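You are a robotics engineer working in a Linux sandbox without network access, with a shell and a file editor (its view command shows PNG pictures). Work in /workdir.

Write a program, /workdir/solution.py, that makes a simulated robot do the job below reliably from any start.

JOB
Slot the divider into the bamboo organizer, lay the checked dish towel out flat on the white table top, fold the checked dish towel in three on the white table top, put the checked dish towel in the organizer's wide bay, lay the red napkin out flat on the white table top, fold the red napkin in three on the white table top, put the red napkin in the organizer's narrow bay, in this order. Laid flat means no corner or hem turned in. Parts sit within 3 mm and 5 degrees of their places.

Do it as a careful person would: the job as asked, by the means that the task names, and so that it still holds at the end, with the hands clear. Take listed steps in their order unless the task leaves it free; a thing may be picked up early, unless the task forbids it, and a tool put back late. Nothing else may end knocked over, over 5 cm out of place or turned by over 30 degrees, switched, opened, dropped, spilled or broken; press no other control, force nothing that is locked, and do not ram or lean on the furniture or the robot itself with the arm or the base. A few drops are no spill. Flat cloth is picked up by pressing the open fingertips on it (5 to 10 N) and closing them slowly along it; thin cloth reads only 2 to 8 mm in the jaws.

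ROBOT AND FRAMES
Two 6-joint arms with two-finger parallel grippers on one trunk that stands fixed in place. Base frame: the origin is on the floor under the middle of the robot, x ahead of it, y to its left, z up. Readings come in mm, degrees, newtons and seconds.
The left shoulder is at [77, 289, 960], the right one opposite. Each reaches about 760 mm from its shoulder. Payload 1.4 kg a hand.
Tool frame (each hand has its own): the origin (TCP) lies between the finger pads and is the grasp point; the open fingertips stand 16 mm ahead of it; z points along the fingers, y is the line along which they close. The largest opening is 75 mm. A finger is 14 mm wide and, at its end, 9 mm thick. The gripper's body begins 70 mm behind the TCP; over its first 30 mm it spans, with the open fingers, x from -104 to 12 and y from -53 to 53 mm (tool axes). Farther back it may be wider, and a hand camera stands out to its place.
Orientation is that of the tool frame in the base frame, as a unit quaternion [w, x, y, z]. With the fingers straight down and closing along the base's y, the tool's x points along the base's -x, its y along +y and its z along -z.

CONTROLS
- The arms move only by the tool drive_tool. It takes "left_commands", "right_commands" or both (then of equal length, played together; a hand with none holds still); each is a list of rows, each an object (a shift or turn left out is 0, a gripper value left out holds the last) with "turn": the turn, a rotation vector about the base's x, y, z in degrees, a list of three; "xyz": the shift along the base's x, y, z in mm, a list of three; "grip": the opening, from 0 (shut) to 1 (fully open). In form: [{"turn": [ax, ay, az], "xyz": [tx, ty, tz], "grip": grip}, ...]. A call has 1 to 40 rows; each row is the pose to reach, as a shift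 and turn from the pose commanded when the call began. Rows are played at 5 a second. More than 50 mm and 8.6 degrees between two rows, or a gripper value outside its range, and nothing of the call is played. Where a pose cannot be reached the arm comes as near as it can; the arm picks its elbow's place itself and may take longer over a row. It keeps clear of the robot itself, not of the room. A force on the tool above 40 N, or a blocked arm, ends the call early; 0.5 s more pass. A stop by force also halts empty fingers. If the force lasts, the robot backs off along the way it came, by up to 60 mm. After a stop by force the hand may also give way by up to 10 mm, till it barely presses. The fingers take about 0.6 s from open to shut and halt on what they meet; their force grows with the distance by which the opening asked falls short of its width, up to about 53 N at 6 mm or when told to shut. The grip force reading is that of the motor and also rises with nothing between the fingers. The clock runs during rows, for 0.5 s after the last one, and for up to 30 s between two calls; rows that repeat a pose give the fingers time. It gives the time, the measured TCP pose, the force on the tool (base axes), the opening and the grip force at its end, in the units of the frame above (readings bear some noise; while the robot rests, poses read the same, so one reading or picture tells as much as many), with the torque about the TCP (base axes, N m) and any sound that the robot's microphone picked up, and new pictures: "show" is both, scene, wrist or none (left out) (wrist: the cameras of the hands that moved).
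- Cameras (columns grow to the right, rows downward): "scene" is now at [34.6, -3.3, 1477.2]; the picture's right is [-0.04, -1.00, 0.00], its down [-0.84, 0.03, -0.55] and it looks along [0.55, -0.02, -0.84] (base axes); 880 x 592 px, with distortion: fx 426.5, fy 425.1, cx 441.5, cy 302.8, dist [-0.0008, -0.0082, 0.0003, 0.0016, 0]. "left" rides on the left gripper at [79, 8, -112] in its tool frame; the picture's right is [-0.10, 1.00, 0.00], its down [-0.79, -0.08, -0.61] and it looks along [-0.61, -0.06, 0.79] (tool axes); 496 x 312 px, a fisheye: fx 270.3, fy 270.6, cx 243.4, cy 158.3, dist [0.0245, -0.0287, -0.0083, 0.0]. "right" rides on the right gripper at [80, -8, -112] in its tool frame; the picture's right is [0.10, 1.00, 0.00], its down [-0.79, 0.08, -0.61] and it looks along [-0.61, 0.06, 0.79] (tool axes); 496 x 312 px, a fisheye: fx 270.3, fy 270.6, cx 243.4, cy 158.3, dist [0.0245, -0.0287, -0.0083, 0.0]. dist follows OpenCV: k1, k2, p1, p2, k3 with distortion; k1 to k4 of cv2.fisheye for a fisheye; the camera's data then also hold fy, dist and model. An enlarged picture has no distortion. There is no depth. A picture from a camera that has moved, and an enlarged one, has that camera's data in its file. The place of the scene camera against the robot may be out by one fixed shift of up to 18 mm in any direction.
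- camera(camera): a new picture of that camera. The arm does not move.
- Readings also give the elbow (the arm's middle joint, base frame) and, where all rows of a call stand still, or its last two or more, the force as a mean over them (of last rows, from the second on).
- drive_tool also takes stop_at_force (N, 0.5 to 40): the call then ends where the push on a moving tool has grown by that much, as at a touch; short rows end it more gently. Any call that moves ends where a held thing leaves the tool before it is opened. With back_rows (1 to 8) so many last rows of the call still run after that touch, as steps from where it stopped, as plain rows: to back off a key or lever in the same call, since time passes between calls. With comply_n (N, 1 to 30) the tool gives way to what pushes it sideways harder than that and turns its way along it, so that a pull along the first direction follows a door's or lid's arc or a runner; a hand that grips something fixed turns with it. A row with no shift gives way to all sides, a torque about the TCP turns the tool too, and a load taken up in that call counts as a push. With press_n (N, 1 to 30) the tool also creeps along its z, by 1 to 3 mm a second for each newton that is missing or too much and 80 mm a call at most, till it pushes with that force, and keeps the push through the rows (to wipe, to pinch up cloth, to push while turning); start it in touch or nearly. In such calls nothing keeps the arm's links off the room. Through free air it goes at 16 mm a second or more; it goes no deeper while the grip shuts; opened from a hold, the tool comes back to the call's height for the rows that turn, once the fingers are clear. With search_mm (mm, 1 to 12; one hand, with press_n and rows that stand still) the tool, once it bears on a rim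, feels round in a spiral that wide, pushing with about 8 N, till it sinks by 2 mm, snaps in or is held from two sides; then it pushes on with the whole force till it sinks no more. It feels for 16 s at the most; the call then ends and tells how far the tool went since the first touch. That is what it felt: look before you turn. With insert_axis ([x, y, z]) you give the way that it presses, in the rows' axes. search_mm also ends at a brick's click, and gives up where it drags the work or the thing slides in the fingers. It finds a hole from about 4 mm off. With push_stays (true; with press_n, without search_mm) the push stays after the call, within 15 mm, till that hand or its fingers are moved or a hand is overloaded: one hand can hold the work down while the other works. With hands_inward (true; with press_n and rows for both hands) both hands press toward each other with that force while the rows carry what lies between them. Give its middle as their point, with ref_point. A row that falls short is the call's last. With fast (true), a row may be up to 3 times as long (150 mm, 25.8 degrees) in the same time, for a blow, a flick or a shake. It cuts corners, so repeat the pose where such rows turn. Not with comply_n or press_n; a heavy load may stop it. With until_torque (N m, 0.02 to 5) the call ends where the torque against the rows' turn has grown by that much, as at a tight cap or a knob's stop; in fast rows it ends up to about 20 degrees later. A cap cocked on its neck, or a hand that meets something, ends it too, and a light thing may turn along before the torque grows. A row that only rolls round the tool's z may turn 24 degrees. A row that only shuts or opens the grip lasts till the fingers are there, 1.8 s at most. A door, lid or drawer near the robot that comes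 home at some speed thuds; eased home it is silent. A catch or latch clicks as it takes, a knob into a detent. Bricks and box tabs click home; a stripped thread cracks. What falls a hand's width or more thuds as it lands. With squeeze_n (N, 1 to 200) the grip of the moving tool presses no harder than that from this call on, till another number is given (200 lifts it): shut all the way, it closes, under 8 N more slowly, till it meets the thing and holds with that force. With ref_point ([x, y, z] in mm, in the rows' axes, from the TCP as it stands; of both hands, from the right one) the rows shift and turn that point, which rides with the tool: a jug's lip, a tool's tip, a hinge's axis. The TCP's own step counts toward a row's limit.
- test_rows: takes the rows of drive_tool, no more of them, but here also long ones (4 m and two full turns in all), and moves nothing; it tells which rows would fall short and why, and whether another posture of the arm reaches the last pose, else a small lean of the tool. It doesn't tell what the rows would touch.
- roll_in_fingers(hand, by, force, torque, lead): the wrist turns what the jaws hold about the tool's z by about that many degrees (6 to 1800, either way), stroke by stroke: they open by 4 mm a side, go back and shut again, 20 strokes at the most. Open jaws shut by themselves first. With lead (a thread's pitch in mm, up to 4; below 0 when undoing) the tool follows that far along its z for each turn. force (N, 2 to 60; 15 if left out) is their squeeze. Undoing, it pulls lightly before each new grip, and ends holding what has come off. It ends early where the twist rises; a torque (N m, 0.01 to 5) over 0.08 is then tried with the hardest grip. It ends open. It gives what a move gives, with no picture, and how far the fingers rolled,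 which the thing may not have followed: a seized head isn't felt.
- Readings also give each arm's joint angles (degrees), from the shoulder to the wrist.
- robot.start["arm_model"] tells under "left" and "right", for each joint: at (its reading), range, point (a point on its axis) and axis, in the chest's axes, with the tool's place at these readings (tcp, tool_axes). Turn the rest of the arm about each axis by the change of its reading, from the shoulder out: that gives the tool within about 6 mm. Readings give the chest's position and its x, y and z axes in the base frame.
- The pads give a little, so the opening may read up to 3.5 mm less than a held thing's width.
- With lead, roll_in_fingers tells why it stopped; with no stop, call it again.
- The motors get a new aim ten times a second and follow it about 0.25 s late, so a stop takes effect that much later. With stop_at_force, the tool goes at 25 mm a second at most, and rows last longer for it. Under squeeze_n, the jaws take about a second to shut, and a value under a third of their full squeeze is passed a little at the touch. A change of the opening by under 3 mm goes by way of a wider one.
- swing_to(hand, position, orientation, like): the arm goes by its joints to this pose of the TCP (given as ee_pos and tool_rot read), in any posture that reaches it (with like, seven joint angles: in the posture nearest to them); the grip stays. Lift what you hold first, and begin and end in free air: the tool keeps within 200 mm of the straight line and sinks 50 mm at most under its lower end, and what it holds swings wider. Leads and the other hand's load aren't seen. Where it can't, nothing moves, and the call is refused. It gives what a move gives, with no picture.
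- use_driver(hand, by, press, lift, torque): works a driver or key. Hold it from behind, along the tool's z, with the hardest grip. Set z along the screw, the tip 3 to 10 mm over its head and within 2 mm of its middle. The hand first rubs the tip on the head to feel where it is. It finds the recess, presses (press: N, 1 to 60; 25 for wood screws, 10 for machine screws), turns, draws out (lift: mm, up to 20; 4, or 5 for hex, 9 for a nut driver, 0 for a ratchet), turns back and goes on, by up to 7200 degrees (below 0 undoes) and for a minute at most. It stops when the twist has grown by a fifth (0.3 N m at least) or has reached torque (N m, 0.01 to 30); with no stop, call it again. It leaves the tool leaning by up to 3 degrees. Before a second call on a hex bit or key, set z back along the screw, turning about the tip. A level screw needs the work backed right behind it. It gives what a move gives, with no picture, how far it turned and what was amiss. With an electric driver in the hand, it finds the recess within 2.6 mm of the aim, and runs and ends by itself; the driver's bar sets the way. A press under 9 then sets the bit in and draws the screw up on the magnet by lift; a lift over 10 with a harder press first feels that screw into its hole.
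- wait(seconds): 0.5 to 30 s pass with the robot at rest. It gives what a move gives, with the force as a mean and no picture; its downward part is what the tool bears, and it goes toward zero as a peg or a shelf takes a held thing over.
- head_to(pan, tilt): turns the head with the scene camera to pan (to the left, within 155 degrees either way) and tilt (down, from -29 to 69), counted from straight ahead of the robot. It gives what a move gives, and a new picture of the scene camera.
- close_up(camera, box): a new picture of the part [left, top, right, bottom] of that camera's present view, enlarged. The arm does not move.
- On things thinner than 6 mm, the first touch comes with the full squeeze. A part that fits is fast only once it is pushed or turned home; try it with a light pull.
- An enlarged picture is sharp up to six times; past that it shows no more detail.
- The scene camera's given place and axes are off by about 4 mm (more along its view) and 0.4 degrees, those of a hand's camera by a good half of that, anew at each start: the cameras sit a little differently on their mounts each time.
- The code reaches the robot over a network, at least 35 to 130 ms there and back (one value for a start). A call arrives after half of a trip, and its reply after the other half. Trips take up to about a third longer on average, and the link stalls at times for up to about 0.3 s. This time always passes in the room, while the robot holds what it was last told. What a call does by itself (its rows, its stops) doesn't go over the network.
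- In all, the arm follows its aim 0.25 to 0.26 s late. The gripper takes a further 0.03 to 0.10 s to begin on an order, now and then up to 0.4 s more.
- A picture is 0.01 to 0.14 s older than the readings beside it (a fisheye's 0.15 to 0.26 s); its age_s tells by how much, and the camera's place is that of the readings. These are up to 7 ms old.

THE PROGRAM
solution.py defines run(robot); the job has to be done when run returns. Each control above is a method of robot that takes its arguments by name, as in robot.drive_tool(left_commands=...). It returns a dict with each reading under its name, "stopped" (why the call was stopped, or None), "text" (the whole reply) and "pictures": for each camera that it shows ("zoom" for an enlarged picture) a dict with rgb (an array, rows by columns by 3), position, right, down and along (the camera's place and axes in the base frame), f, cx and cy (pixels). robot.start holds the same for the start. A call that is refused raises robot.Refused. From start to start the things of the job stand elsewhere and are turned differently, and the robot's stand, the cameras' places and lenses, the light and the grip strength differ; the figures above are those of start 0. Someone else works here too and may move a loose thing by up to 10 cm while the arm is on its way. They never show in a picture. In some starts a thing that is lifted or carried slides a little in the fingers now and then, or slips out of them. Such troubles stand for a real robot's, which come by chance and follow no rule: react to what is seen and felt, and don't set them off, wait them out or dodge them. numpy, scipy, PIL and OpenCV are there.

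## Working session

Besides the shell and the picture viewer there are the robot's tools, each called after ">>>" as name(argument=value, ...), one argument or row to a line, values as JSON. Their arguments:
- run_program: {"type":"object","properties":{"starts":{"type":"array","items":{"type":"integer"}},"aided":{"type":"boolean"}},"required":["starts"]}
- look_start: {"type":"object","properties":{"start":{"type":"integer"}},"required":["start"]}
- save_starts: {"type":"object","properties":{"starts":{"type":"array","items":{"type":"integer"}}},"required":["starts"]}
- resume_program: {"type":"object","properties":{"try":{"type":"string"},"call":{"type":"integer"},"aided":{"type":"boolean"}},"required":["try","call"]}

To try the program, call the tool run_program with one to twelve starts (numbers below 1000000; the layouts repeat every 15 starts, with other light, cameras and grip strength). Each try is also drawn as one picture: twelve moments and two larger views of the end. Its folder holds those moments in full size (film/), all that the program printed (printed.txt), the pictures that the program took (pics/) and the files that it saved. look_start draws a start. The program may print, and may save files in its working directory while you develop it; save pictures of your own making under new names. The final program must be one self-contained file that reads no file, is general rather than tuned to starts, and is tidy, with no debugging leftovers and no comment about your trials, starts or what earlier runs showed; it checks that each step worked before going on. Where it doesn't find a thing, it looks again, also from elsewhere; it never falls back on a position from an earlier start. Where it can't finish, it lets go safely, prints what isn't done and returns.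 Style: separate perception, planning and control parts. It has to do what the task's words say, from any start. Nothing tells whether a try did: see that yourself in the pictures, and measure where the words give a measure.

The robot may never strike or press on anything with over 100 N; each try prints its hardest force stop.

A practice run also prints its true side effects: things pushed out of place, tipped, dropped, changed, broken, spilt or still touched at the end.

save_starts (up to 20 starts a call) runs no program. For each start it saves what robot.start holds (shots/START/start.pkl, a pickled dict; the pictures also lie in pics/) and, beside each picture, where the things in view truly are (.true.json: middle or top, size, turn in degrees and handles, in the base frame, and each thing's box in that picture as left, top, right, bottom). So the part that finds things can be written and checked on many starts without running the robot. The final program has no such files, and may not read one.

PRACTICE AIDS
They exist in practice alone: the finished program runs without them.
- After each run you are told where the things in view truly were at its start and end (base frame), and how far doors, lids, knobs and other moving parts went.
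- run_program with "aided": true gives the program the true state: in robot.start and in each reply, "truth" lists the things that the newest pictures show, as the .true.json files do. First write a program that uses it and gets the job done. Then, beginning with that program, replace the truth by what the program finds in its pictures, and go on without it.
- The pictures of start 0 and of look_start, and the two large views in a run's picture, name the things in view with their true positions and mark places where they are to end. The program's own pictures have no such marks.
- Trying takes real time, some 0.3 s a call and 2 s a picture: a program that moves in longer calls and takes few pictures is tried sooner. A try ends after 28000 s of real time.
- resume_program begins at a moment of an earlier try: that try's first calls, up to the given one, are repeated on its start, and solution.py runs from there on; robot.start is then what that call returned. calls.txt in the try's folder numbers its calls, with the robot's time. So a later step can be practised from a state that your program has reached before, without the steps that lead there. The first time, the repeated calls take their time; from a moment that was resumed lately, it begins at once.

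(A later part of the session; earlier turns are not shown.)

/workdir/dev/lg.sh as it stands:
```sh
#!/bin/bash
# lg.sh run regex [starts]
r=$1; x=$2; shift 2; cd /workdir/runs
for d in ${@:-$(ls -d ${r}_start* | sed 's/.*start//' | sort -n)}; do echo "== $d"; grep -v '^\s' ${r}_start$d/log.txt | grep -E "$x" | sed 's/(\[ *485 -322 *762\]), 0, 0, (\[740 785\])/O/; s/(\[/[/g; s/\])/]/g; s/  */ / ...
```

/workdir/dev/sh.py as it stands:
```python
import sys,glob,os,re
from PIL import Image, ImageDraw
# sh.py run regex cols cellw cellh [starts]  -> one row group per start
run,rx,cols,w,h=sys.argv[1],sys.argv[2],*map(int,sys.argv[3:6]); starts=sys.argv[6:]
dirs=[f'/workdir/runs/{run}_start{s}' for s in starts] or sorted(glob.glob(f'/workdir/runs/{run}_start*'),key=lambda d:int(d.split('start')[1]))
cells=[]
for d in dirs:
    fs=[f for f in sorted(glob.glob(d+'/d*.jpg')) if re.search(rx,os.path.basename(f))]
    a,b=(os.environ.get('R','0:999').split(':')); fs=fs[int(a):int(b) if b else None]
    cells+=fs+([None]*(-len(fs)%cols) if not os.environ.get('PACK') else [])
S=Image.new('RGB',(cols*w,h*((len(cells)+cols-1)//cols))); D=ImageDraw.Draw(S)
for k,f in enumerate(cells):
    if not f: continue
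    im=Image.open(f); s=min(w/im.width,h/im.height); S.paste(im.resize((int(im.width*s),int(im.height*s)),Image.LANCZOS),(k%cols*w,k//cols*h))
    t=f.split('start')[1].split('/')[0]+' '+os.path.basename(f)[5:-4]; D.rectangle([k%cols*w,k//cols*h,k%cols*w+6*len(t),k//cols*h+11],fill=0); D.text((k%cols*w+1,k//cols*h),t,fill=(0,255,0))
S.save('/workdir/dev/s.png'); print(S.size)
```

>>> run_program(
  starts=[1,7,26,28,31,37,46,56],
  aided=true,
)

```text
start 1: the program ran to its end; ended at 302 s after 169 calls; force stops 0; side effects: none; picture: runs/037_start1/film.png
truly, at the start (base frame, mm): bamboo divider middle [677.0, 41.0, 772.0], turned -92.0 degrees; checked dish towel middle [470.0, 49.0, 759.0]; white table top top [635.0, -22.0, 740.0], turned 90.0 degrees; organizer's wide bay top [485.0, -261.0, 744.0], turned 0.0 degrees; red napkin middle [466.0, 353.0, 762.0]; organizer's narrow bay top [485.0, -407.0, 744.0], turned 0.0 degrees; bamboo organizer middle [485.0, -322.0, 762.0], turned 0.0 degrees
truly, at the end (base frame, mm): bamboo divider middle [677.0, 41.0, 772.0], turned -92.0 degrees; checked dish towel middle [465.0, -357.0, 772.0]; white table top top [635.0, -22.0, 740.0], turned 90.0 degrees; organizer's wide bay top [485.0, -261.0, 744.0], turned 0.0 degrees; red napkin middle [435.0, 90.0, 741.0]; organizer's narrow bay top [485.0, -407.0, 744.0], turned 0.0 degrees; bamboo organizer middle [485.0, -322.0, 762.0], turned 0.0 degrees

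start 7: the program ran to its end; ended at 96 s after 64 calls; force stops 0; side effects: none; picture: runs/037_start7/film.png
truly, at the start (base frame, mm): bamboo divider middle [704.0, -12.0, 772.0], turned -117.0 degrees; checked dish towel middle [470.0, 49.0, 759.0]; white table top top [635.0, -22.0, 740.0], turned 90.0 degrees; organizer's wide bay top [485.0, -261.0, 744.0], turned 0.0 degrees; red napkin middle [466.0, 353.0, 762.0]; organizer's narrow bay top [485.0, -407.0, 744.0], turned 0.0 degrees; bamboo organizer middle [485.0, -322.0, 762.0], turned 0.0 degrees; slotted rest middle [704.0, -12.0, 751.0], turned -117.0 degrees
truly, at the end (base frame, mm): bamboo divider middle [704.0, -12.0, 772.0], turned -117.0 degrees; checked dish towel middle [455.0, 66.0, 742.0]; white table top top [635.0, -22.0, 740.0], turned 90.0 degrees; organizer's wide bay top [485.0, -261.0, 744.0], turned 0.0 degrees; red napkin middle [466.0, 353.0, 762.0]; organizer's narrow bay top [485.0, -407.0, 744.0], turned 0.0 degrees; bamboo organizer middle [485.0, -322.0, 762.0], turned 0.0 degrees
EXC

start 26: the program ran to its end; ended at 336 s after 209 calls; force stops 0; side effects: none; picture: runs/037_start26/film.png
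truly, at the start (base frame, mm): bamboo divider middle [722.0, -64.0, 772.0], turned -88.0 degrees; checked dish towel middle [470.0, 49.0, 759.0]; white table top top [635.0, -22.0, 740.0], turned 90.0 degrees; organizer's wide bay top [485.0, -261.0, 744.0], turned 0.0 degrees; red napkin middle [466.0, 353.0, 762.0]; organizer's narrow bay top [485.0, -407.0, 744.0], turned 0.0 degrees; bamboo organizer middle [485.0, -322.0, 762.0], turned 0.0 degrees
truly, at the end (base frame, mm): bamboo divider middle [722.0, -64.0, 772.0], turned -88.0 degrees; checked dish towel middle [480.0, -342.0, 763.0]; white table top top [635.0, -22.0, 740.0], turned 90.0 degrees; organizer's wide bay top [485.0, -261.0, 744.0], turned 0.0 degrees; red napkin middle [444.0, 34.0, 741.0]; organizer's narrow bay top [485.0, -407.0, 744.0], turned 0.0 degrees; bamboo organizer middle [485.0, -322.0, 762.0], turned 0.0 degrees

start 28: the program ran to its end; ended at 352 s after 214 calls; force stops 0; side effects: none; picture: runs/037_start28/film.png
truly, at the start (base frame, mm): bamboo divider middle [693.0, 2.0, 772.0], turned -64.0 degrees; checked dish towel middle [470.0, 50.0, 759.0]; white table top top [635.0, -22.0, 740.0], turned 90.0 degrees; organizer's wide bay top [485.0, -260.0, 744.0], turned 0.0 degrees; red napkin middle [466.0, 354.0, 762.0]; organizer's narrow bay top [485.0, -406.0, 744.0], turned 0.0 degrees; bamboo organizer middle [485.0, -322.0, 762.0], turned 0.0 degrees
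truly, at the end (base frame, mm): bamboo divider middle [693.0, 2.0, 772.0], turned -64.0 degrees; checked dish towel middle [499.0, -333.0, 778.0]; white table top top [635.0, -22.0, 740.0], turned 90.0 degrees; organizer's wide bay top [485.0, -260.0, 744.0], turned 0.0 degrees; red napkin middle [438.0, 95.0, 741.0]; organizer's narrow bay top [485.0, -406.0, 744.0], turned 0.0 degrees; bamboo organizer middle [485.0, -322.0, 762.0], turned 0.0 degrees

start 31: the program ran to its end; ended at 254 s after 142 calls; force stops 0; side effects: none; picture: runs/037_start31/film.png
truly, at the start (base frame, mm): bamboo divider middle [677.0, 41.0, 772.0], turned -92.0 degrees; checked dish towel middle [470.0, 49.0, 759.0]; white table top top [635.0, -22.0, 740.0], turned 90.0 degrees; organizer's wide bay top [485.0, -261.0, 744.0], turned 0.0 degrees; red napkin middle [466.0, 353.0, 762.0]; organizer's narrow bay top [485.0, -407.0, 744.0], turned 0.0 degrees; bamboo organizer middle [485.0, -322.0, 762.0], turned 0.0 degrees
truly, at the end (base frame, mm): bamboo divider middle [677.0, 41.0, 772.0], turned -92.0 degrees; checked dish towel middle [466.0, -357.0, 773.0]; white table top top [635.0, -22.0, 740.0], turned 90.0 degrees; organizer's wide bay top [485.0, -261.0, 744.0], turned 0.0 degrees; red napkin middle [439.0, 107.0, 741.0]; organizer's narrow bay top [485.0, -407.0, 744.0], turned 0.0 degrees; bamboo organizer middle [485.0, -322.0, 762.0], turned 0.0 degrees
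EXC

start 37: the program ran to its end; ended at 97 s after 64 calls; force stops 0; side effects: none; picture: runs/037_start37/film.png
truly, at the start (base frame, mm): bamboo divider middle [704.0, -12.0, 772.0], turned -117.0 degrees; checked dish towel middle [470.0, 49.0, 759.0]; white table top top [635.0, -22.0, 740.0], turned 90.0 degrees; organizer's wide bay top [485.0, -261.0, 744.0], turned 0.0 degrees; red napkin middle [466.0, 353.0, 762.0]; organizer's narrow bay top [485.0, -407.0, 744.0], turned 0.0 degrees; bamboo organizer middle [485.0, -322.0, 762.0], turned 0.0 degrees
truly, at the end (base frame, mm): bamboo divider middle [704.0, -12.0, 772.0], turned -117.0 degrees; checked dish towel middle [447.0, 63.0, 743.0]; white table top top [635.0, -22.0, 740.0], turned 90.0 degrees; organizer's wide bay top [485.0, -261.0, 744.0], turned 0.0 degrees; red napkin middle [466.0, 353.0, 762.0]; organizer's narrow bay top [485.0, -407.0, 744.0], turned 0.0 degrees; bamboo organizer middle [485.0, -322.0, 762.0], turned 0.0 degrees
EXC

start 46: the program ran to its end; ended at 372 s after 220 calls; force stops 0; side effects: none; picture: runs/037_start46/film.png
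truly, at the start (base frame, mm): bamboo divider middle [677.0, 41.0, 772.0], turned -92.0 degrees; checked dish towel middle [470.0, 49.0, 759.0]; white table top top [635.0, -22.0, 740.0], turned 90.0 degrees; organizer's wide bay top [485.0, -261.0, 744.0], turned 0.0 degrees; red napkin middle [466.0, 353.0, 762.0]; organizer's narrow bay top [485.0, -407.0, 744.0], turned 0.0 degrees; bamboo organizer middle [485.0, -322.0, 762.0], turned 0.0 degrees; slotted rest middle [677.0, 41.0, 751.0], turned -92.0 degrees
truly, at the end (base frame, mm): bamboo divider middle [677.0, 41.0, 772.0], turned -92.0 degrees; checked dish towel middle [492.0, -343.0, 766.0]; white table top top [635.0, -22.0, 740.0], turned 90.0 degrees; organizer's wide bay top [485.0, -261.0, 744.0], turned 0.0 degrees; red napkin middle [427.0, 36.0, 748.0]; organizer's narrow bay top [485.0, -407.0, 744.0], turned 0.0 degrees; bamboo organizer middle [485.0, -322.0, 762.0], turned 0.0 degrees

start 56: the program ran to its end; ended at 309 s after 172 calls; force stops 0; side effects: none; picture: runs/037_start56/film.png
truly, at the start (base frame, mm): bamboo divider middle [722.0, -64.0, 772.0], turned -88.0 degrees; checked dish towel middle [470.0, 49.0, 759.0]; white table top top [635.0, -22.0, 740.0], turned 90.0 degrees; organizer's wide bay top [485.0, -261.0, 744.0], turned 0.0 degrees; red napkin middle [466.0, 353.0, 762.0]; organizer's narrow bay top [485.0, -407.0, 744.0], turned 0.0 degrees; bamboo organizer middle [485.0, -322.0, 762.0], turned 0.0 degrees
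truly, at the end (base frame, mm): bamboo divider middle [722.0, -64.0, 772.0], turned -88.0 degrees; checked dish towel middle [469.0, -349.0, 776.0]; white table top top [635.0, -22.0, 740.0], turned 90.0 degrees; organizer's wide bay top [485.0, -261.0, 744.0], turned 0.0 degrees; red napkin middle [452.0, 105.0, 741.0]; bamboo organizer middle [485.0, -322.0, 762.0], turned 0.0 degrees
```

```bash
cd /workdir; grep -h match runs/035*/log.txt | sed 's/.*match //; s/left/L/; s/right/R/; s/\. / /g; s/  */ /g' | tr '\n' ';' | cut -c1-600; echo; grep -h "cal right" runs/03[57]*/log.txt | cut -c1-110 | sed 's/  */ /g'; grep -h -B1 -A1 "Error" runs/037_start{7,31}/log.txt | cut -c1-150; python3 dev/sh.py 037 'lookc' 8 225 150 1 31 26 46 28 56 ; cp dev/s.png dev/s2.png;  python3 dev/sh.py 037 'lookr' 9 190 165 1 31 26 46 28 56
```

```text
L [-7 -1.] 0.94;R [3 4.] 0.97;R [6 8.] 0.98;L [3 2.] 0.98;L [5 1.] 0.96;L [8 7.] 0.91;L [-2 8.] 0.98;R [12 16.] 0.92;R [ 0 14.] 0.95;L [-1 2.] 0.97;L [-1 3.] 0.94;L [-3 0.] 0.97;R [5 8.] 0.95;R [-2 7.] 0.97;L [-3 0.] 0.97;L [-3 2.] 0.82;R [6 0.] 0.99;R [-3 9.] 0.92;L [-4 1.] 0.96;L [3 4.] 0.98;L [2 4.] 0.97;

[22 t=31] cal right [ 0.2 0.4 -0.1 -1.7 -0.4 0.7 -9.1 9.6 11.6 -2.6 0.8 -0.2]
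[21 t=28] cal right [ 0.1 0. -2.2 3.6 -0.1 -1.9 2.4 -6.5 -5.7 -1.8 1.1 0.4]
[21 t=28] cal right [ -0.4 0.2 -4.1 -0.1 -0.2 1. -14.5 -3.5 -7.3 -3.4 2.5 0.8]
[22 t=29] cal right [ 0.4 0.2 -1.9 4.9 -1.2 -2.5 9.6 14.7 0.7 -1.7 1.5 -0.6]
[21 t=28] cal right [ 0.9 0.1 -2.7 2.8 -2.4 -1.5 -3.1 5.4 -5.1 -6.9 -0.3 0.9]
[21 t=30] cal right [ 0.2 0.2 -2.7 5.8 -1.1 -3. -7.4 9.7 -14.9 0.5 4.4 0.7]
[21 t=28] cal right [ 0.1 -0.1 -2.9 4.3 -0.1 -1.9 2.3 -6.5 -8.2 -3.9 1.6 0.6]
[22 t=31] cal right [ 0.6 0.2 0.2 3.8 -1. -0.3 17.7 0.6 6.7 -4. 1.8 -0.9]
[21 t=27] cal right [-0.1 0.2 -3.6 1.9 0.6 3.5 -8.9 8.1 3.9 -4.1 1.2 0.8]
[21 t=29] cal right [ 0.3 0.2 -4.1 5.2 -0.7 -2. -10.9 8.7 -12.7 -4.5 0.1 1.1]
[21 t=28] cal right [ 0.3 0.1 -2.3 1.4 -1.2 -0.9 -4.7 19.1 2.2 -3.6 0.9 0.6]
[21 t=28] cal right [ 0.1 0. -2.5 3.7 -0.5 -2.1 5. -4.6 -8.5 -3.8 1.5 1.3]
[21 t=28] cal right [ 0.7 0.2 -2.7 6.4 -1.1 -0.4 13.1 -11.9 7.9 -2.4 2.5 0.1]
[22 t=29] cal right [-0.1 0.3 -0.4 -0.6 -1. -1.5 7. 0.6 -1.4 -5.5 2.6 0.2]
           ~~~~^^^
TypeError: 'NoneType' object is not subscriptable

(1800, 1200)
(1710, 990)
```

View /workdir/dev/s2.png

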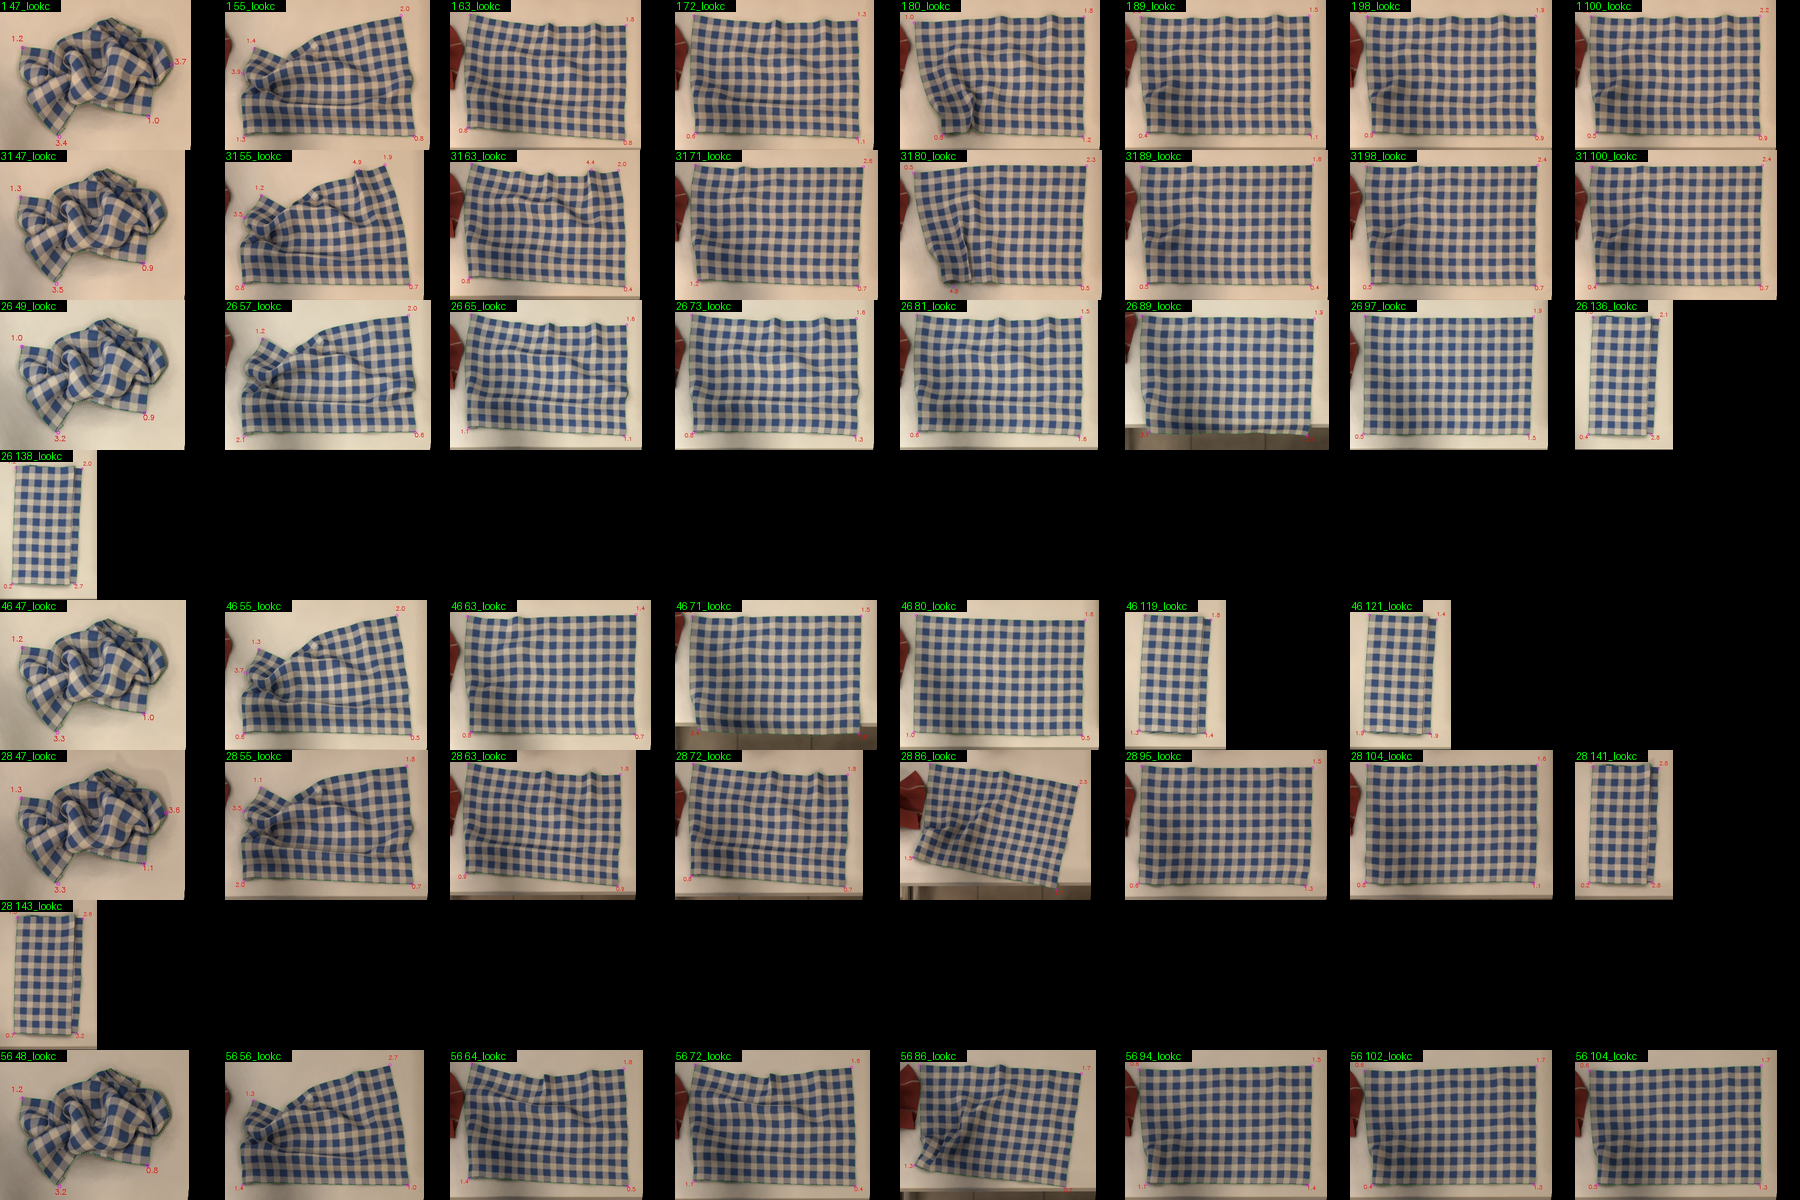

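View /workdir/dev/s.png

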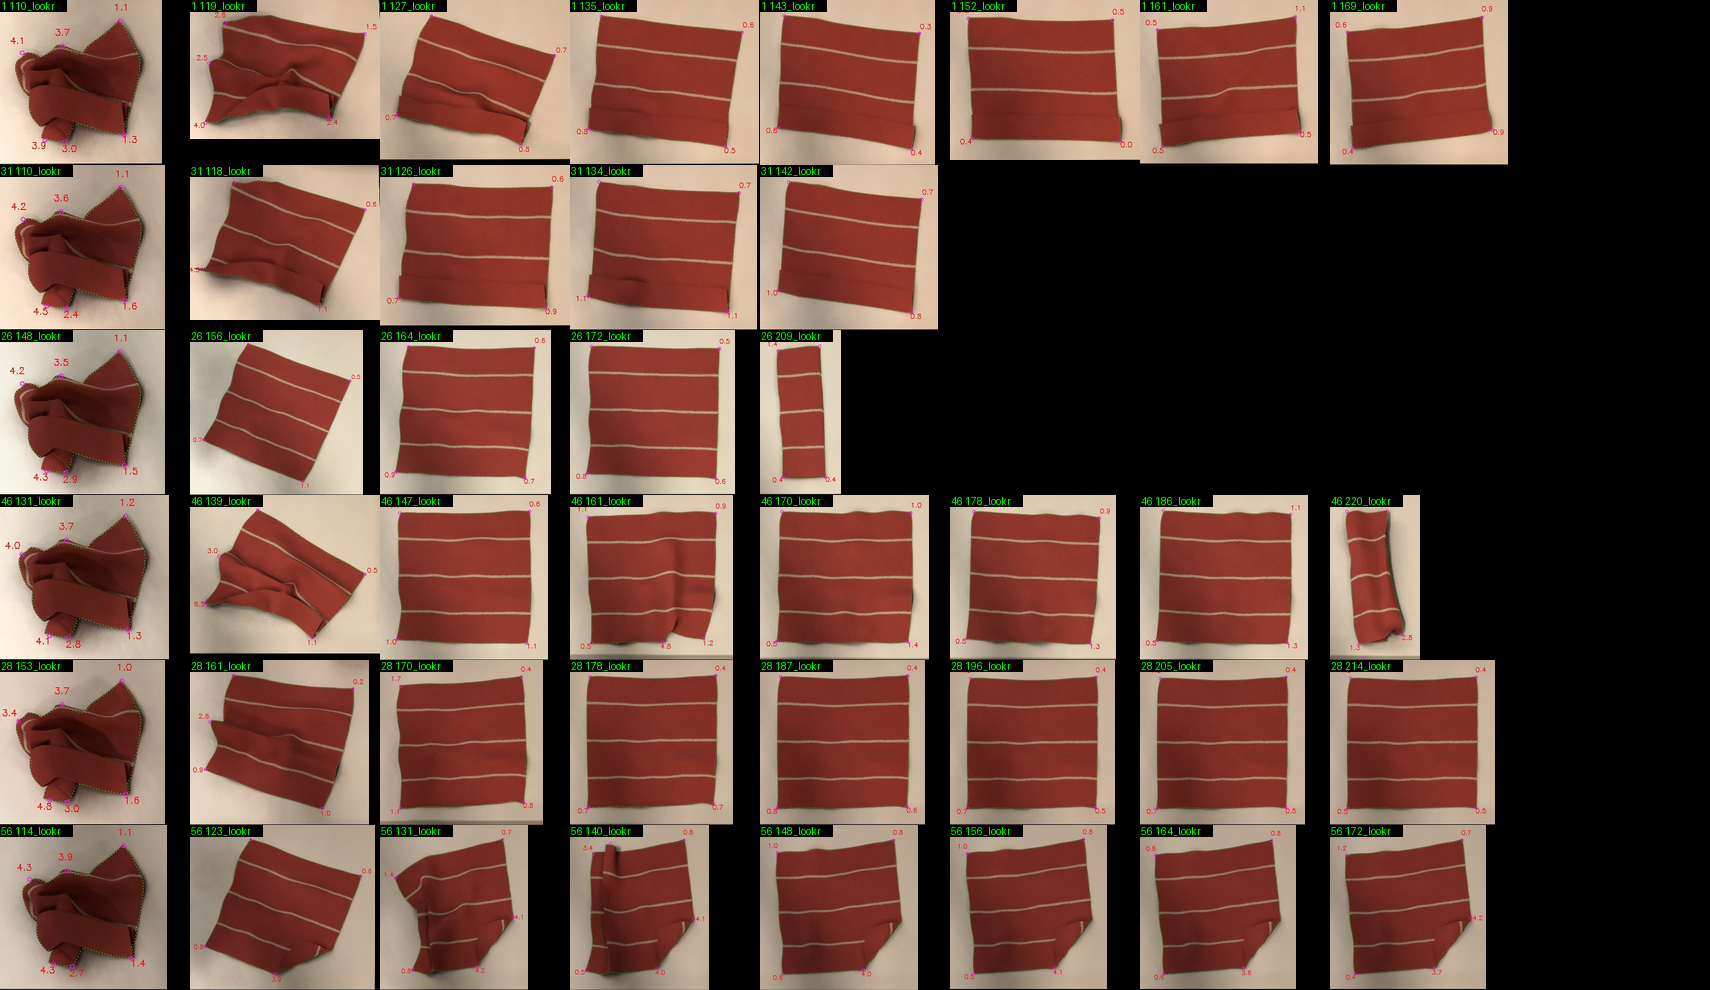

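```bash
cd /workdir; for s in 26 46 28; do echo == $s; grep -E '^\[.*\]    |fold \[' runs/037_start$s/log.txt | sed 's/^\[[0-9]* t=[0-9]*\] *//; s/, /,/g; s/\.0//g; s/(\[/[/g; s/\])/]/g' | cut -c1-190; done; grep -h -E 'look (che|red) cover 0.[345]' runs/037_start{26,46,28}/log.txt | cut -c1-95;  W=180 dev/lg.sh 037 'look r' 28 | tail -2; grep SETB runs/037*/log.txt | cut -c1-100; python3 dev/sh.py 037 '_f[lr]' 7 255 172 26 46
```

```text
== 26
fold [((30),(25)),((3),(76)),((-50),(100)),((-99),(95)),((-150),(61)),((-180),(24)),((-190),(15))] [(-30,0),(-34,35)] 56 {'left': ([567.2,124.6],0,(26)),'right': ([328.9,126. ],0,(32))}
! right hand out of reach,approached as far as the arm can: row 18 (row 18: the arm would meet the robot's body; short by 6 mm and 0 degrees)
P [125,0,4] [-116,3,10] | [-130,117,1] [-133,-221,1] [134,-235,1] [137,110,5]
! right hand out of reach,approached as far as the arm can: row 3 (row 3: the arm would meet the robot's body; short by 10 mm and 1 degrees)
((30),(25)) [120,31,24] [-122,30,25] | [-138,128,1] [-128,-199,1] [138,-199,1] [127,132,5]
((3),(76)) [120,3,74] [-124,2,72] | [-135,82,1] [-128,-198,1] [138,-198,1] [130,80,4]
((-50),(100)) [122,-49,102] [-120,-51,100] | [-131,3,1] [-127,-196,1] [138,-199,1] [134,-5,2]
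((-99),(95)) [120,-99,93] [-121,-99,95] | [-134,-38,1] [-128,-197,1] [138,-199,1] [131,-42,3]
((-150),(61)) [120,-149,56] [-121,-148,63] | [-136,-53,1] [-130,-208,1] [136,-210,1] [129,-55,6]
((-180),(24)) [120,-180,24] [-122,-180,24] | [-135,-67,1] [-129,-220,1] [135,-225,1] [130,-69,6]
((-190),(15)) [123,-191,18] [-121,-189,15] | [-133,-71,1] [-129,-222,1] [136,-229,1] [132,-75,6]
R [125,-224,52] [-124,-225,47] | [-129,-223,1] [134,-236,1] [135,-83,6] [-130,-73,1]
fold [(-12,30),(-35,58),(-55,66),(-80,58),(-100,35),(-108,15)] [(-30,0),(-34,35)] 56 {'left': ([552.5,132.1],-1,(26)),'right': ([338.1,136. ],-1,(38))}
P [115,1,5] [-103,2,10] | [-119,-138,1] [128,-144,1] [127,54,1] [-115,62,1]
! right hand out of reach,approached as far as the arm can: row 3 (row 3: the arm would meet the robot's body; short by 5 mm and 1 degrees)
(-12,30) [111,-13,30] [-108,-12,29] | [-121,41,1] [-121,-147,1] [126,-145,1] [122,34,1]
(-35,58) [109,-34,56] [-109,-35,58] | [-123,-2,1] [-121,-149,1] [126,-143,1] [119,-8,1]
(-55,66) [112,-55,67] [-107,-57,65] | [-120,-147,1] [127,-147,1] [127,-54,63] [-119,-38,1]
(-80,58) [111,-81,57] [-109,-81,58] | [-120,-48,2] [-120,-147,1] [127,-146,1] [121,-58,1]
(-100,35) [110,-99,33] [-109,-100,35] | [-123,-60,1] [-121,-146,1] [126,-146,1] [120,-55,1]
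! right hand out of reach,approached as far as the arm can: row 2 (row 2: the arm would meet the robot's body; short by 9 mm and 0 degrees)
! right hand out of reach,approached as far as the arm can: row 1 (row 1: the arm would meet the robot's body; short by 17 mm and 0 degrees)
! right hand out of reach,approached as far as the arm can: row 1 (row 1: the arm would meet the robot's body; short by 13 mm and 0 degrees)
(-108,15) [111,-107,12] [-108,-103,26] | [-122,-60,1] [-120,-147,1] [126,-135,1] [119,-49,1]
R [113,-143,46] [-109,-143,47] | [-123,-65,1] [-119,-148,2] [126,-135,1] [121,-54,1]
== 46
fold [((30),(25)),((3),(76)),((-51),(101)),((-100),(96)),((-152),(61)),((-182),(24)),((-192),(15))] [(-30,0),(-34,35)] 56 {'left': ([563.5,123. ],-1,(26)),'right': ([327.9,128.9],-1,(32))}
P [121,1,7] [-115,4,15] | [-132,-224,1] [134,-237,1] [145,108,5] [-122,113,1]
((30),(25)) [116,33,23] [-124,27,26] | [-127,132,1] [-124,-207,1] [142,-200,1] [137,128,5]
((3),(76)) [117,3,77] [-121,4,73] | [-124,86,1] [-124,-204,1] [141,-200,1] [141,77,4]
((-51),(101)) [119,-51,102] [-120,-54,102] | [-124,-203,1] [142,-201,1] [143,-12,3] [-123,2,1]
((-100),(96)) [117,-100,94] [-121,-100,96] | [-124,-203,1] [141,-200,1] [139,-45,3] [-125,-38,1]
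((-152),(61)) [118,-151,61] [-120,-151,62] | [-127,-215,1] [139,-216,1] [138,-62,4] [-126,-60,1]
((-182),(24)) [118,-183,23] [-119,-181,26] | [-129,-77,1] [-126,-231,1] [139,-229,1] [137,-74,5]
! right hand out of reach,approached as far as the arm can: row 2 (row 2: the arm would meet the robot's body; short by 7 mm and 0 degrees)
! right hand out of reach,approached as far as the arm can: row 1 (row 1: the arm would meet the robot's body; short by 11 mm and 1 degrees)
! right hand out of reach,approached as far as the arm can: row 1 (row 1: the arm would meet the robot's body; short by 11 mm and 1 degrees)
((-192),(15)) [118,-192,14] [-118,-184,23] | [-126,-232,1] [139,-233,1] [139,-79,5] [-126,-78,1]
R [120,-226,45] [-122,-227,48] | [-126,-232,1] [137,-238,1] [140,-84,5] [-125,-78,1]
fold [(30,25),(13,43),(-17,56),(-44,54),(-74,34),(-97,15)] [(-30,0),(-34,35)] 56 {'left': ([543.5,132.1],-1,(14)),'right': ([331.1,135.7],-1,(32))}
P [107,1,7] [-103,1,15] | [-123,-115,1] [118,-144,1] [122,54,1] [-120,42,3]
(30,25) [107,32,25] [-109,28,25] | [-123,-94,1] [119,-108,1] [121,72,1] [-118,70,18]
(13,43) [107,13,46] [-109,15,41] | [-123,-95,1] [119,-109,1] [125,45,1] [-109,55,41]
(-17,56) [109,-15,55] [-107,-19,56] | [-123,-97,1] [119,-109,1] [126,7,1] [-106,23,47]
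(-44,54) [107,-43,53] [-108,-44,54] | [-124,-99,1] [119,-108,1] [123,-19,1] [-107,-3,50]
(-74,34) [108,-75,35] [-107,-74,34] | [-124,-99,1] [113,-123,1] [122,-30,1] [-120,-39,1]
(-97,15) [106,-97,13] [-108,-93,18] | [-119,-105,9] [110,-121,1] [118,-51,27] [-120,-60,1]
R [109,-130,47] [-109,-132,47] | [-129,-73,1] [-120,-150,18] [116,-123,15] [107,-47,19]
== 28
fold [((30),(25)),((3),(76)),((-50),(100)),((-99),(95)),((-151),(61)),((-180),(24)),((-190),(15))] [(-30,0),(-34,35)] 56 {'left': ([558. ,128.4],0,(32)),'right': ([322.2,126.5],0,(26))}
P [123,0,6] [-115,2,16] | [-122,115,1] [-132,-215,1] [135,-236,1] [143,107,5]
((30),(25)) [115,32,21] [-120,29,26] | [-127,140,1] [-127,-196,1] [140,-201,1] [137,130,5]
((3),(76)) [119,3,76] [-122,6,72] | [-123,95,1] [-127,-194,1] [139,-201,1] [141,76,4]
((-50),(100)) [120,-51,103] [-120,-51,100] | [-126,-191,1] [139,-203,1] [141,-10,2] [-123,13,1]
((-99),(95)) [119,-97,95] [-121,-97,94] | [-128,-34,1] [-126,-191,1] [139,-203,1] [137,-45,2]
((-151),(61)) [119,-152,60] [-118,-151,61] | [-128,-55,1] [-126,-206,1] [139,-214,1] [136,-61,5]
((-180),(24)) [118,-179,23] [-118,-179,26] | [-132,-70,1] [-126,-220,1] [138,-225,1] [133,-68,5]
((-190),(15)) [119,-190,15] [-118,-188,14] | [-130,-74,1] [-127,-221,1] [138,-229,1] [133,-76,6]
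R [124,-226,47] [-120,-225,46] | [-127,-221,1] [137,-237,1] [138,-85,6] [-126,-73,1]
[49 t=68] look che cover 0.3 c [476.9  37.4] [130. 195.] yaw 18.51 slack inf fold 136.01 | true
[136 t=216] look che cover 0.4 c [449.6 -28.9] [270.1 150.2] yaw -2.39 slack 237.1 fold 20.85 |
[138 t=216] look che cover 0.41 c [452.5 -29.1] [271.9 151.2] yaw -2.38 slack 236.28 fold 21.87
[209 t=335] look red cover 0.33 c [442.3  32.6] [245.8  80.2] yaw 3.27 slack 163.59 fold 2.75 |
[119 t=182] look che cover 0.41 c [447.  -28.3] [267.6 152.1] yaw -2.8 slack 231.16 fold 22.73 
[121 t=182] look che cover 0.41 c [449.8 -28.5] [269.3 153.1] yaw -2.78 slack 231.6 fold 23.73 
[220 t=372] look red cover 0.32 c [434.2  41.1] [242.9  76.8] yaw 7.05 slack 166.19 fold 6.29 |
[47 t=60] look che cover 0.3 c [475.2  40.7] [130.3 199.6] yaw 20.09 slack inf fold 135.67 | tr
[141 t=213] look che cover 0.41 c [444.7 -26.6] [271.1 151.8] yaw -1.93 slack 238.32 fold 22.44
[143 t=213] look che cover 0.41 c [447.5 -26.7] [273.  152.4] yaw -1.92 slack 238.47 fold 23.05
[205 t=336] look red cover 0.98 c [436.9 95.1] [239.8 241.9] yaw 0.06 slack 7.37 fold 158.91 | true [[317, 220, 741], [316, -24, 741], [563, -25, 741], [560, 210, 741]] 746.0
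[214 t=352] look red cover 0.98 c [436.7 95. ] [240. 242.] yaw 0.13 slack 7.09 fold 158.95 | true [[317, 220, 741], [316, -25, 741], [563, -25, 741], [560, 210, 741]] 745.0
runs/037_start31/log.txt:[142 t=254] SETBACK the arms find no way past each other
(1785, 1032)
```

View /workdir/dev/s.png

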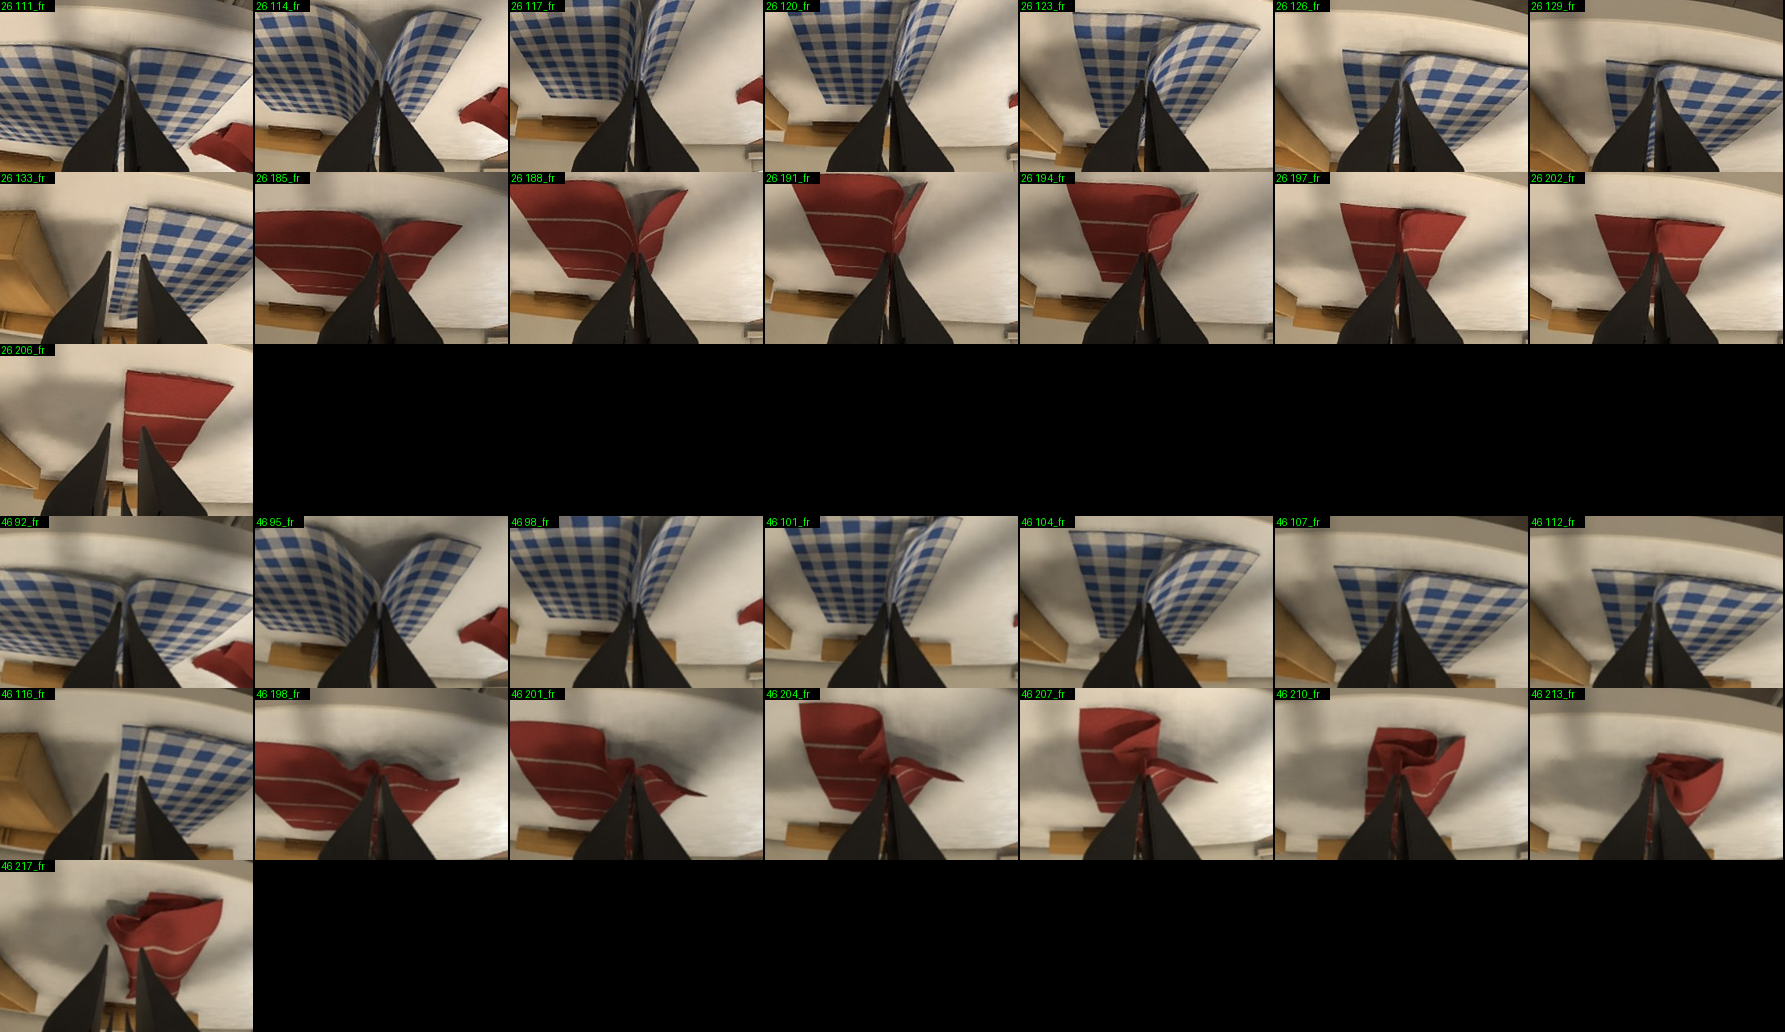

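```bash
cd /workdir; grep -E 'match|pinched|!' runs/037_start46/log.txt | tail -6 | cut -c1-150; tail -14 runs/037_start31/log.txt | cut -c1-170 | grep -v '^ *[~^]'; W=200 dev/lg.sh 037 'look r|slide' 28 | tail -9 | sed 's/ fold [0-9.]*//'; W=170 dev/lg.sh 037 'look r|slide' 56 | sed -n '/look red/,$p' | head -7;  for s in 1 31 26 46 28 56; do grep -A1 'look red cover 0.2' runs/037_start$s/log.txt | tail -1; done
```

```text
[110 t=172]    ! right hand out of reach, approached as far as the arm can: row 1 (row 1: the arm would meet the robot's body; short by 11.0 mm and 1.
[150 t=253] match left [1. 0.] 0.99
[154 t=265] pinched {'left': 2.0}
[189 t=330] match left [3. 2.] 0.78
[190 t=330] match right [9. 0.] 0.98
[194 t=347] pinched {'left': 2.0, 'right': 2.2}
[142 t=254] SETBACK the arms find no way past each other
[142 t=254] nset); log('slide',{h:(v[0].tip[:2]-D['off'][:2],v[-1].tip[:2]-D['off'][:2]) for h,v in w.items()}); S.arms.slide(w)
  File "solution.py", line 1181, in slide
    self.approach({hand: way[0].shifted(UP * 20) for hand, way in ways.items()}, {hand: 0 for hand in ways})
  File "solution.py", line 1152, in approach
    self.first_clear(choice, [FAST, CARRY, CARRY], grips=grips, hold=1)
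  File "solution.py", line 1147, in first_clear
    raise Setback("the arms find no way past each other")
<run_path>.Setback: the arms find no way past each other

[142 t=254] end real 424.83
[178 t=292] look red cover 0.98 c [437.3 95.7] [239.4 241.4] yaw 0.26 slack 7.21 | true [[316, 219, 741], [319, -20, 741], [563, -26, 741], [561, 212, 741]] 746.0
[178 t=292] slide {'left': ([335.3, 198. ], [337.9, 202. ]), 'right': ([342.2, -1.4], [336.5, -11.9])}
[187 t=307] look red cover 0.98 c [436.9 95.1] [239.7 241.7] yaw 0.11 slack 7.09 | true [[317, 219, 741], [317, -24, 741], [563, -25, 741], [560, 210, 741]] 746.0
[187 t=307] slide {'left': ([336.6, 198.1], [337.9, 202. ]), 'right': ([338.7, -4.3], [336.5, -11.9])}
[196 t=321] look red cover 0.98 c [436.8 95.1] [239.8 241.9] yaw 0.09 slack 6.86 | true [[316, 220, 741], [316, -24, 741], [563, -25, 741], [560, 210, 741]] 745.0
[196 t=321] slide {'left': ([336.1, 198.7], [337.9, 202. ]), 'right': ([337.9, -4.9], [336.5, -11.9])}
[205 t=336] look red cover 0.98 c [436.9 95.1] [239.8 241.9] yaw 0.06 slack 7.37 | true [[317, 220, 741], [316, -24, 741], [563, -25, 741], [560, 210, 741]] 746.0
[205 t=336] slide {'left': ([336.9, 198.4], [337.9, 202. ]), 'right': ([337.6, -5. ], [336.5, -11.9])}
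[214 t=352] look red cover 0.98 c [436.7 95. ] [240. 242.] yaw 0.13 slack 7.09 | true [[317, 220, 741], [316, -25, 741], [563, -25, 741], [560, 210, 741]] 745.0
[114 t=195] look red cover 0.28 c [479.4 346.7] [113.1 129.7] yaw 26.33 slack inf fold 133.89 | true [[414, 399, 741], [419, 285, 741], [570, 299, 741], [516, 414, 753]] 
[114 t=195] slide {'left': ([544.9, 306.7], [553.9, 50. ])}
[123 t=213] look red cover 0.89 c [499. 194.1] [225.6 229.1] yaw -20.1 slack inf fold 146.08 | true [[395, 147, 740], [570, 34, 741], [643, 257, 741], [429, 351, 741]] 75
[123 t=213] slide {'left': ([440.4, 326.8], [336.2, 201.5])}
[131 t=228] look red cover 0.75 c [450.1 131.9] [203.5 200.9] yaw 20.86 slack inf fold 117.91 | true [[324, 232, 741], [426, 25, 741], [589, 45, 741], [511, 266, 741]] 76
[131 t=228] slide {'left': ([511.2, 253.4], [562.9, 209.9]), 'right': ([331. , 221.8], [330.5, 221.1])}
[140 t=246] look red cover 0.76 c [454.4 133.6] [232.9 189.7] yaw 3.59 slack inf fold 106.69 | true [[327, 242, 741], [334, 95, 743], [589, 43, 741], [563, 226, 741]] 763
[110 t=186] slide {'left': (([551.7, 303.2]), ([558.8, 110. ]))}
[110 t=188] slide {'left': (([553.5, 305. ]), ([560.5,  78.4]))}
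[148 t=244] slide {'left': (([544.3, 304.7]), ([554.3,  50.1]))}
[131 t=209] slide {'left': (([444.8, 305.8]), ([336.7, -19.6]))}
[153 t=240] slide {'left': (([547.7, 300.3]), ([553.1, 109. ]))}
[114 t=195] slide {'left': (([544.9, 306.7]), ([553.9,  50. ]))}
```

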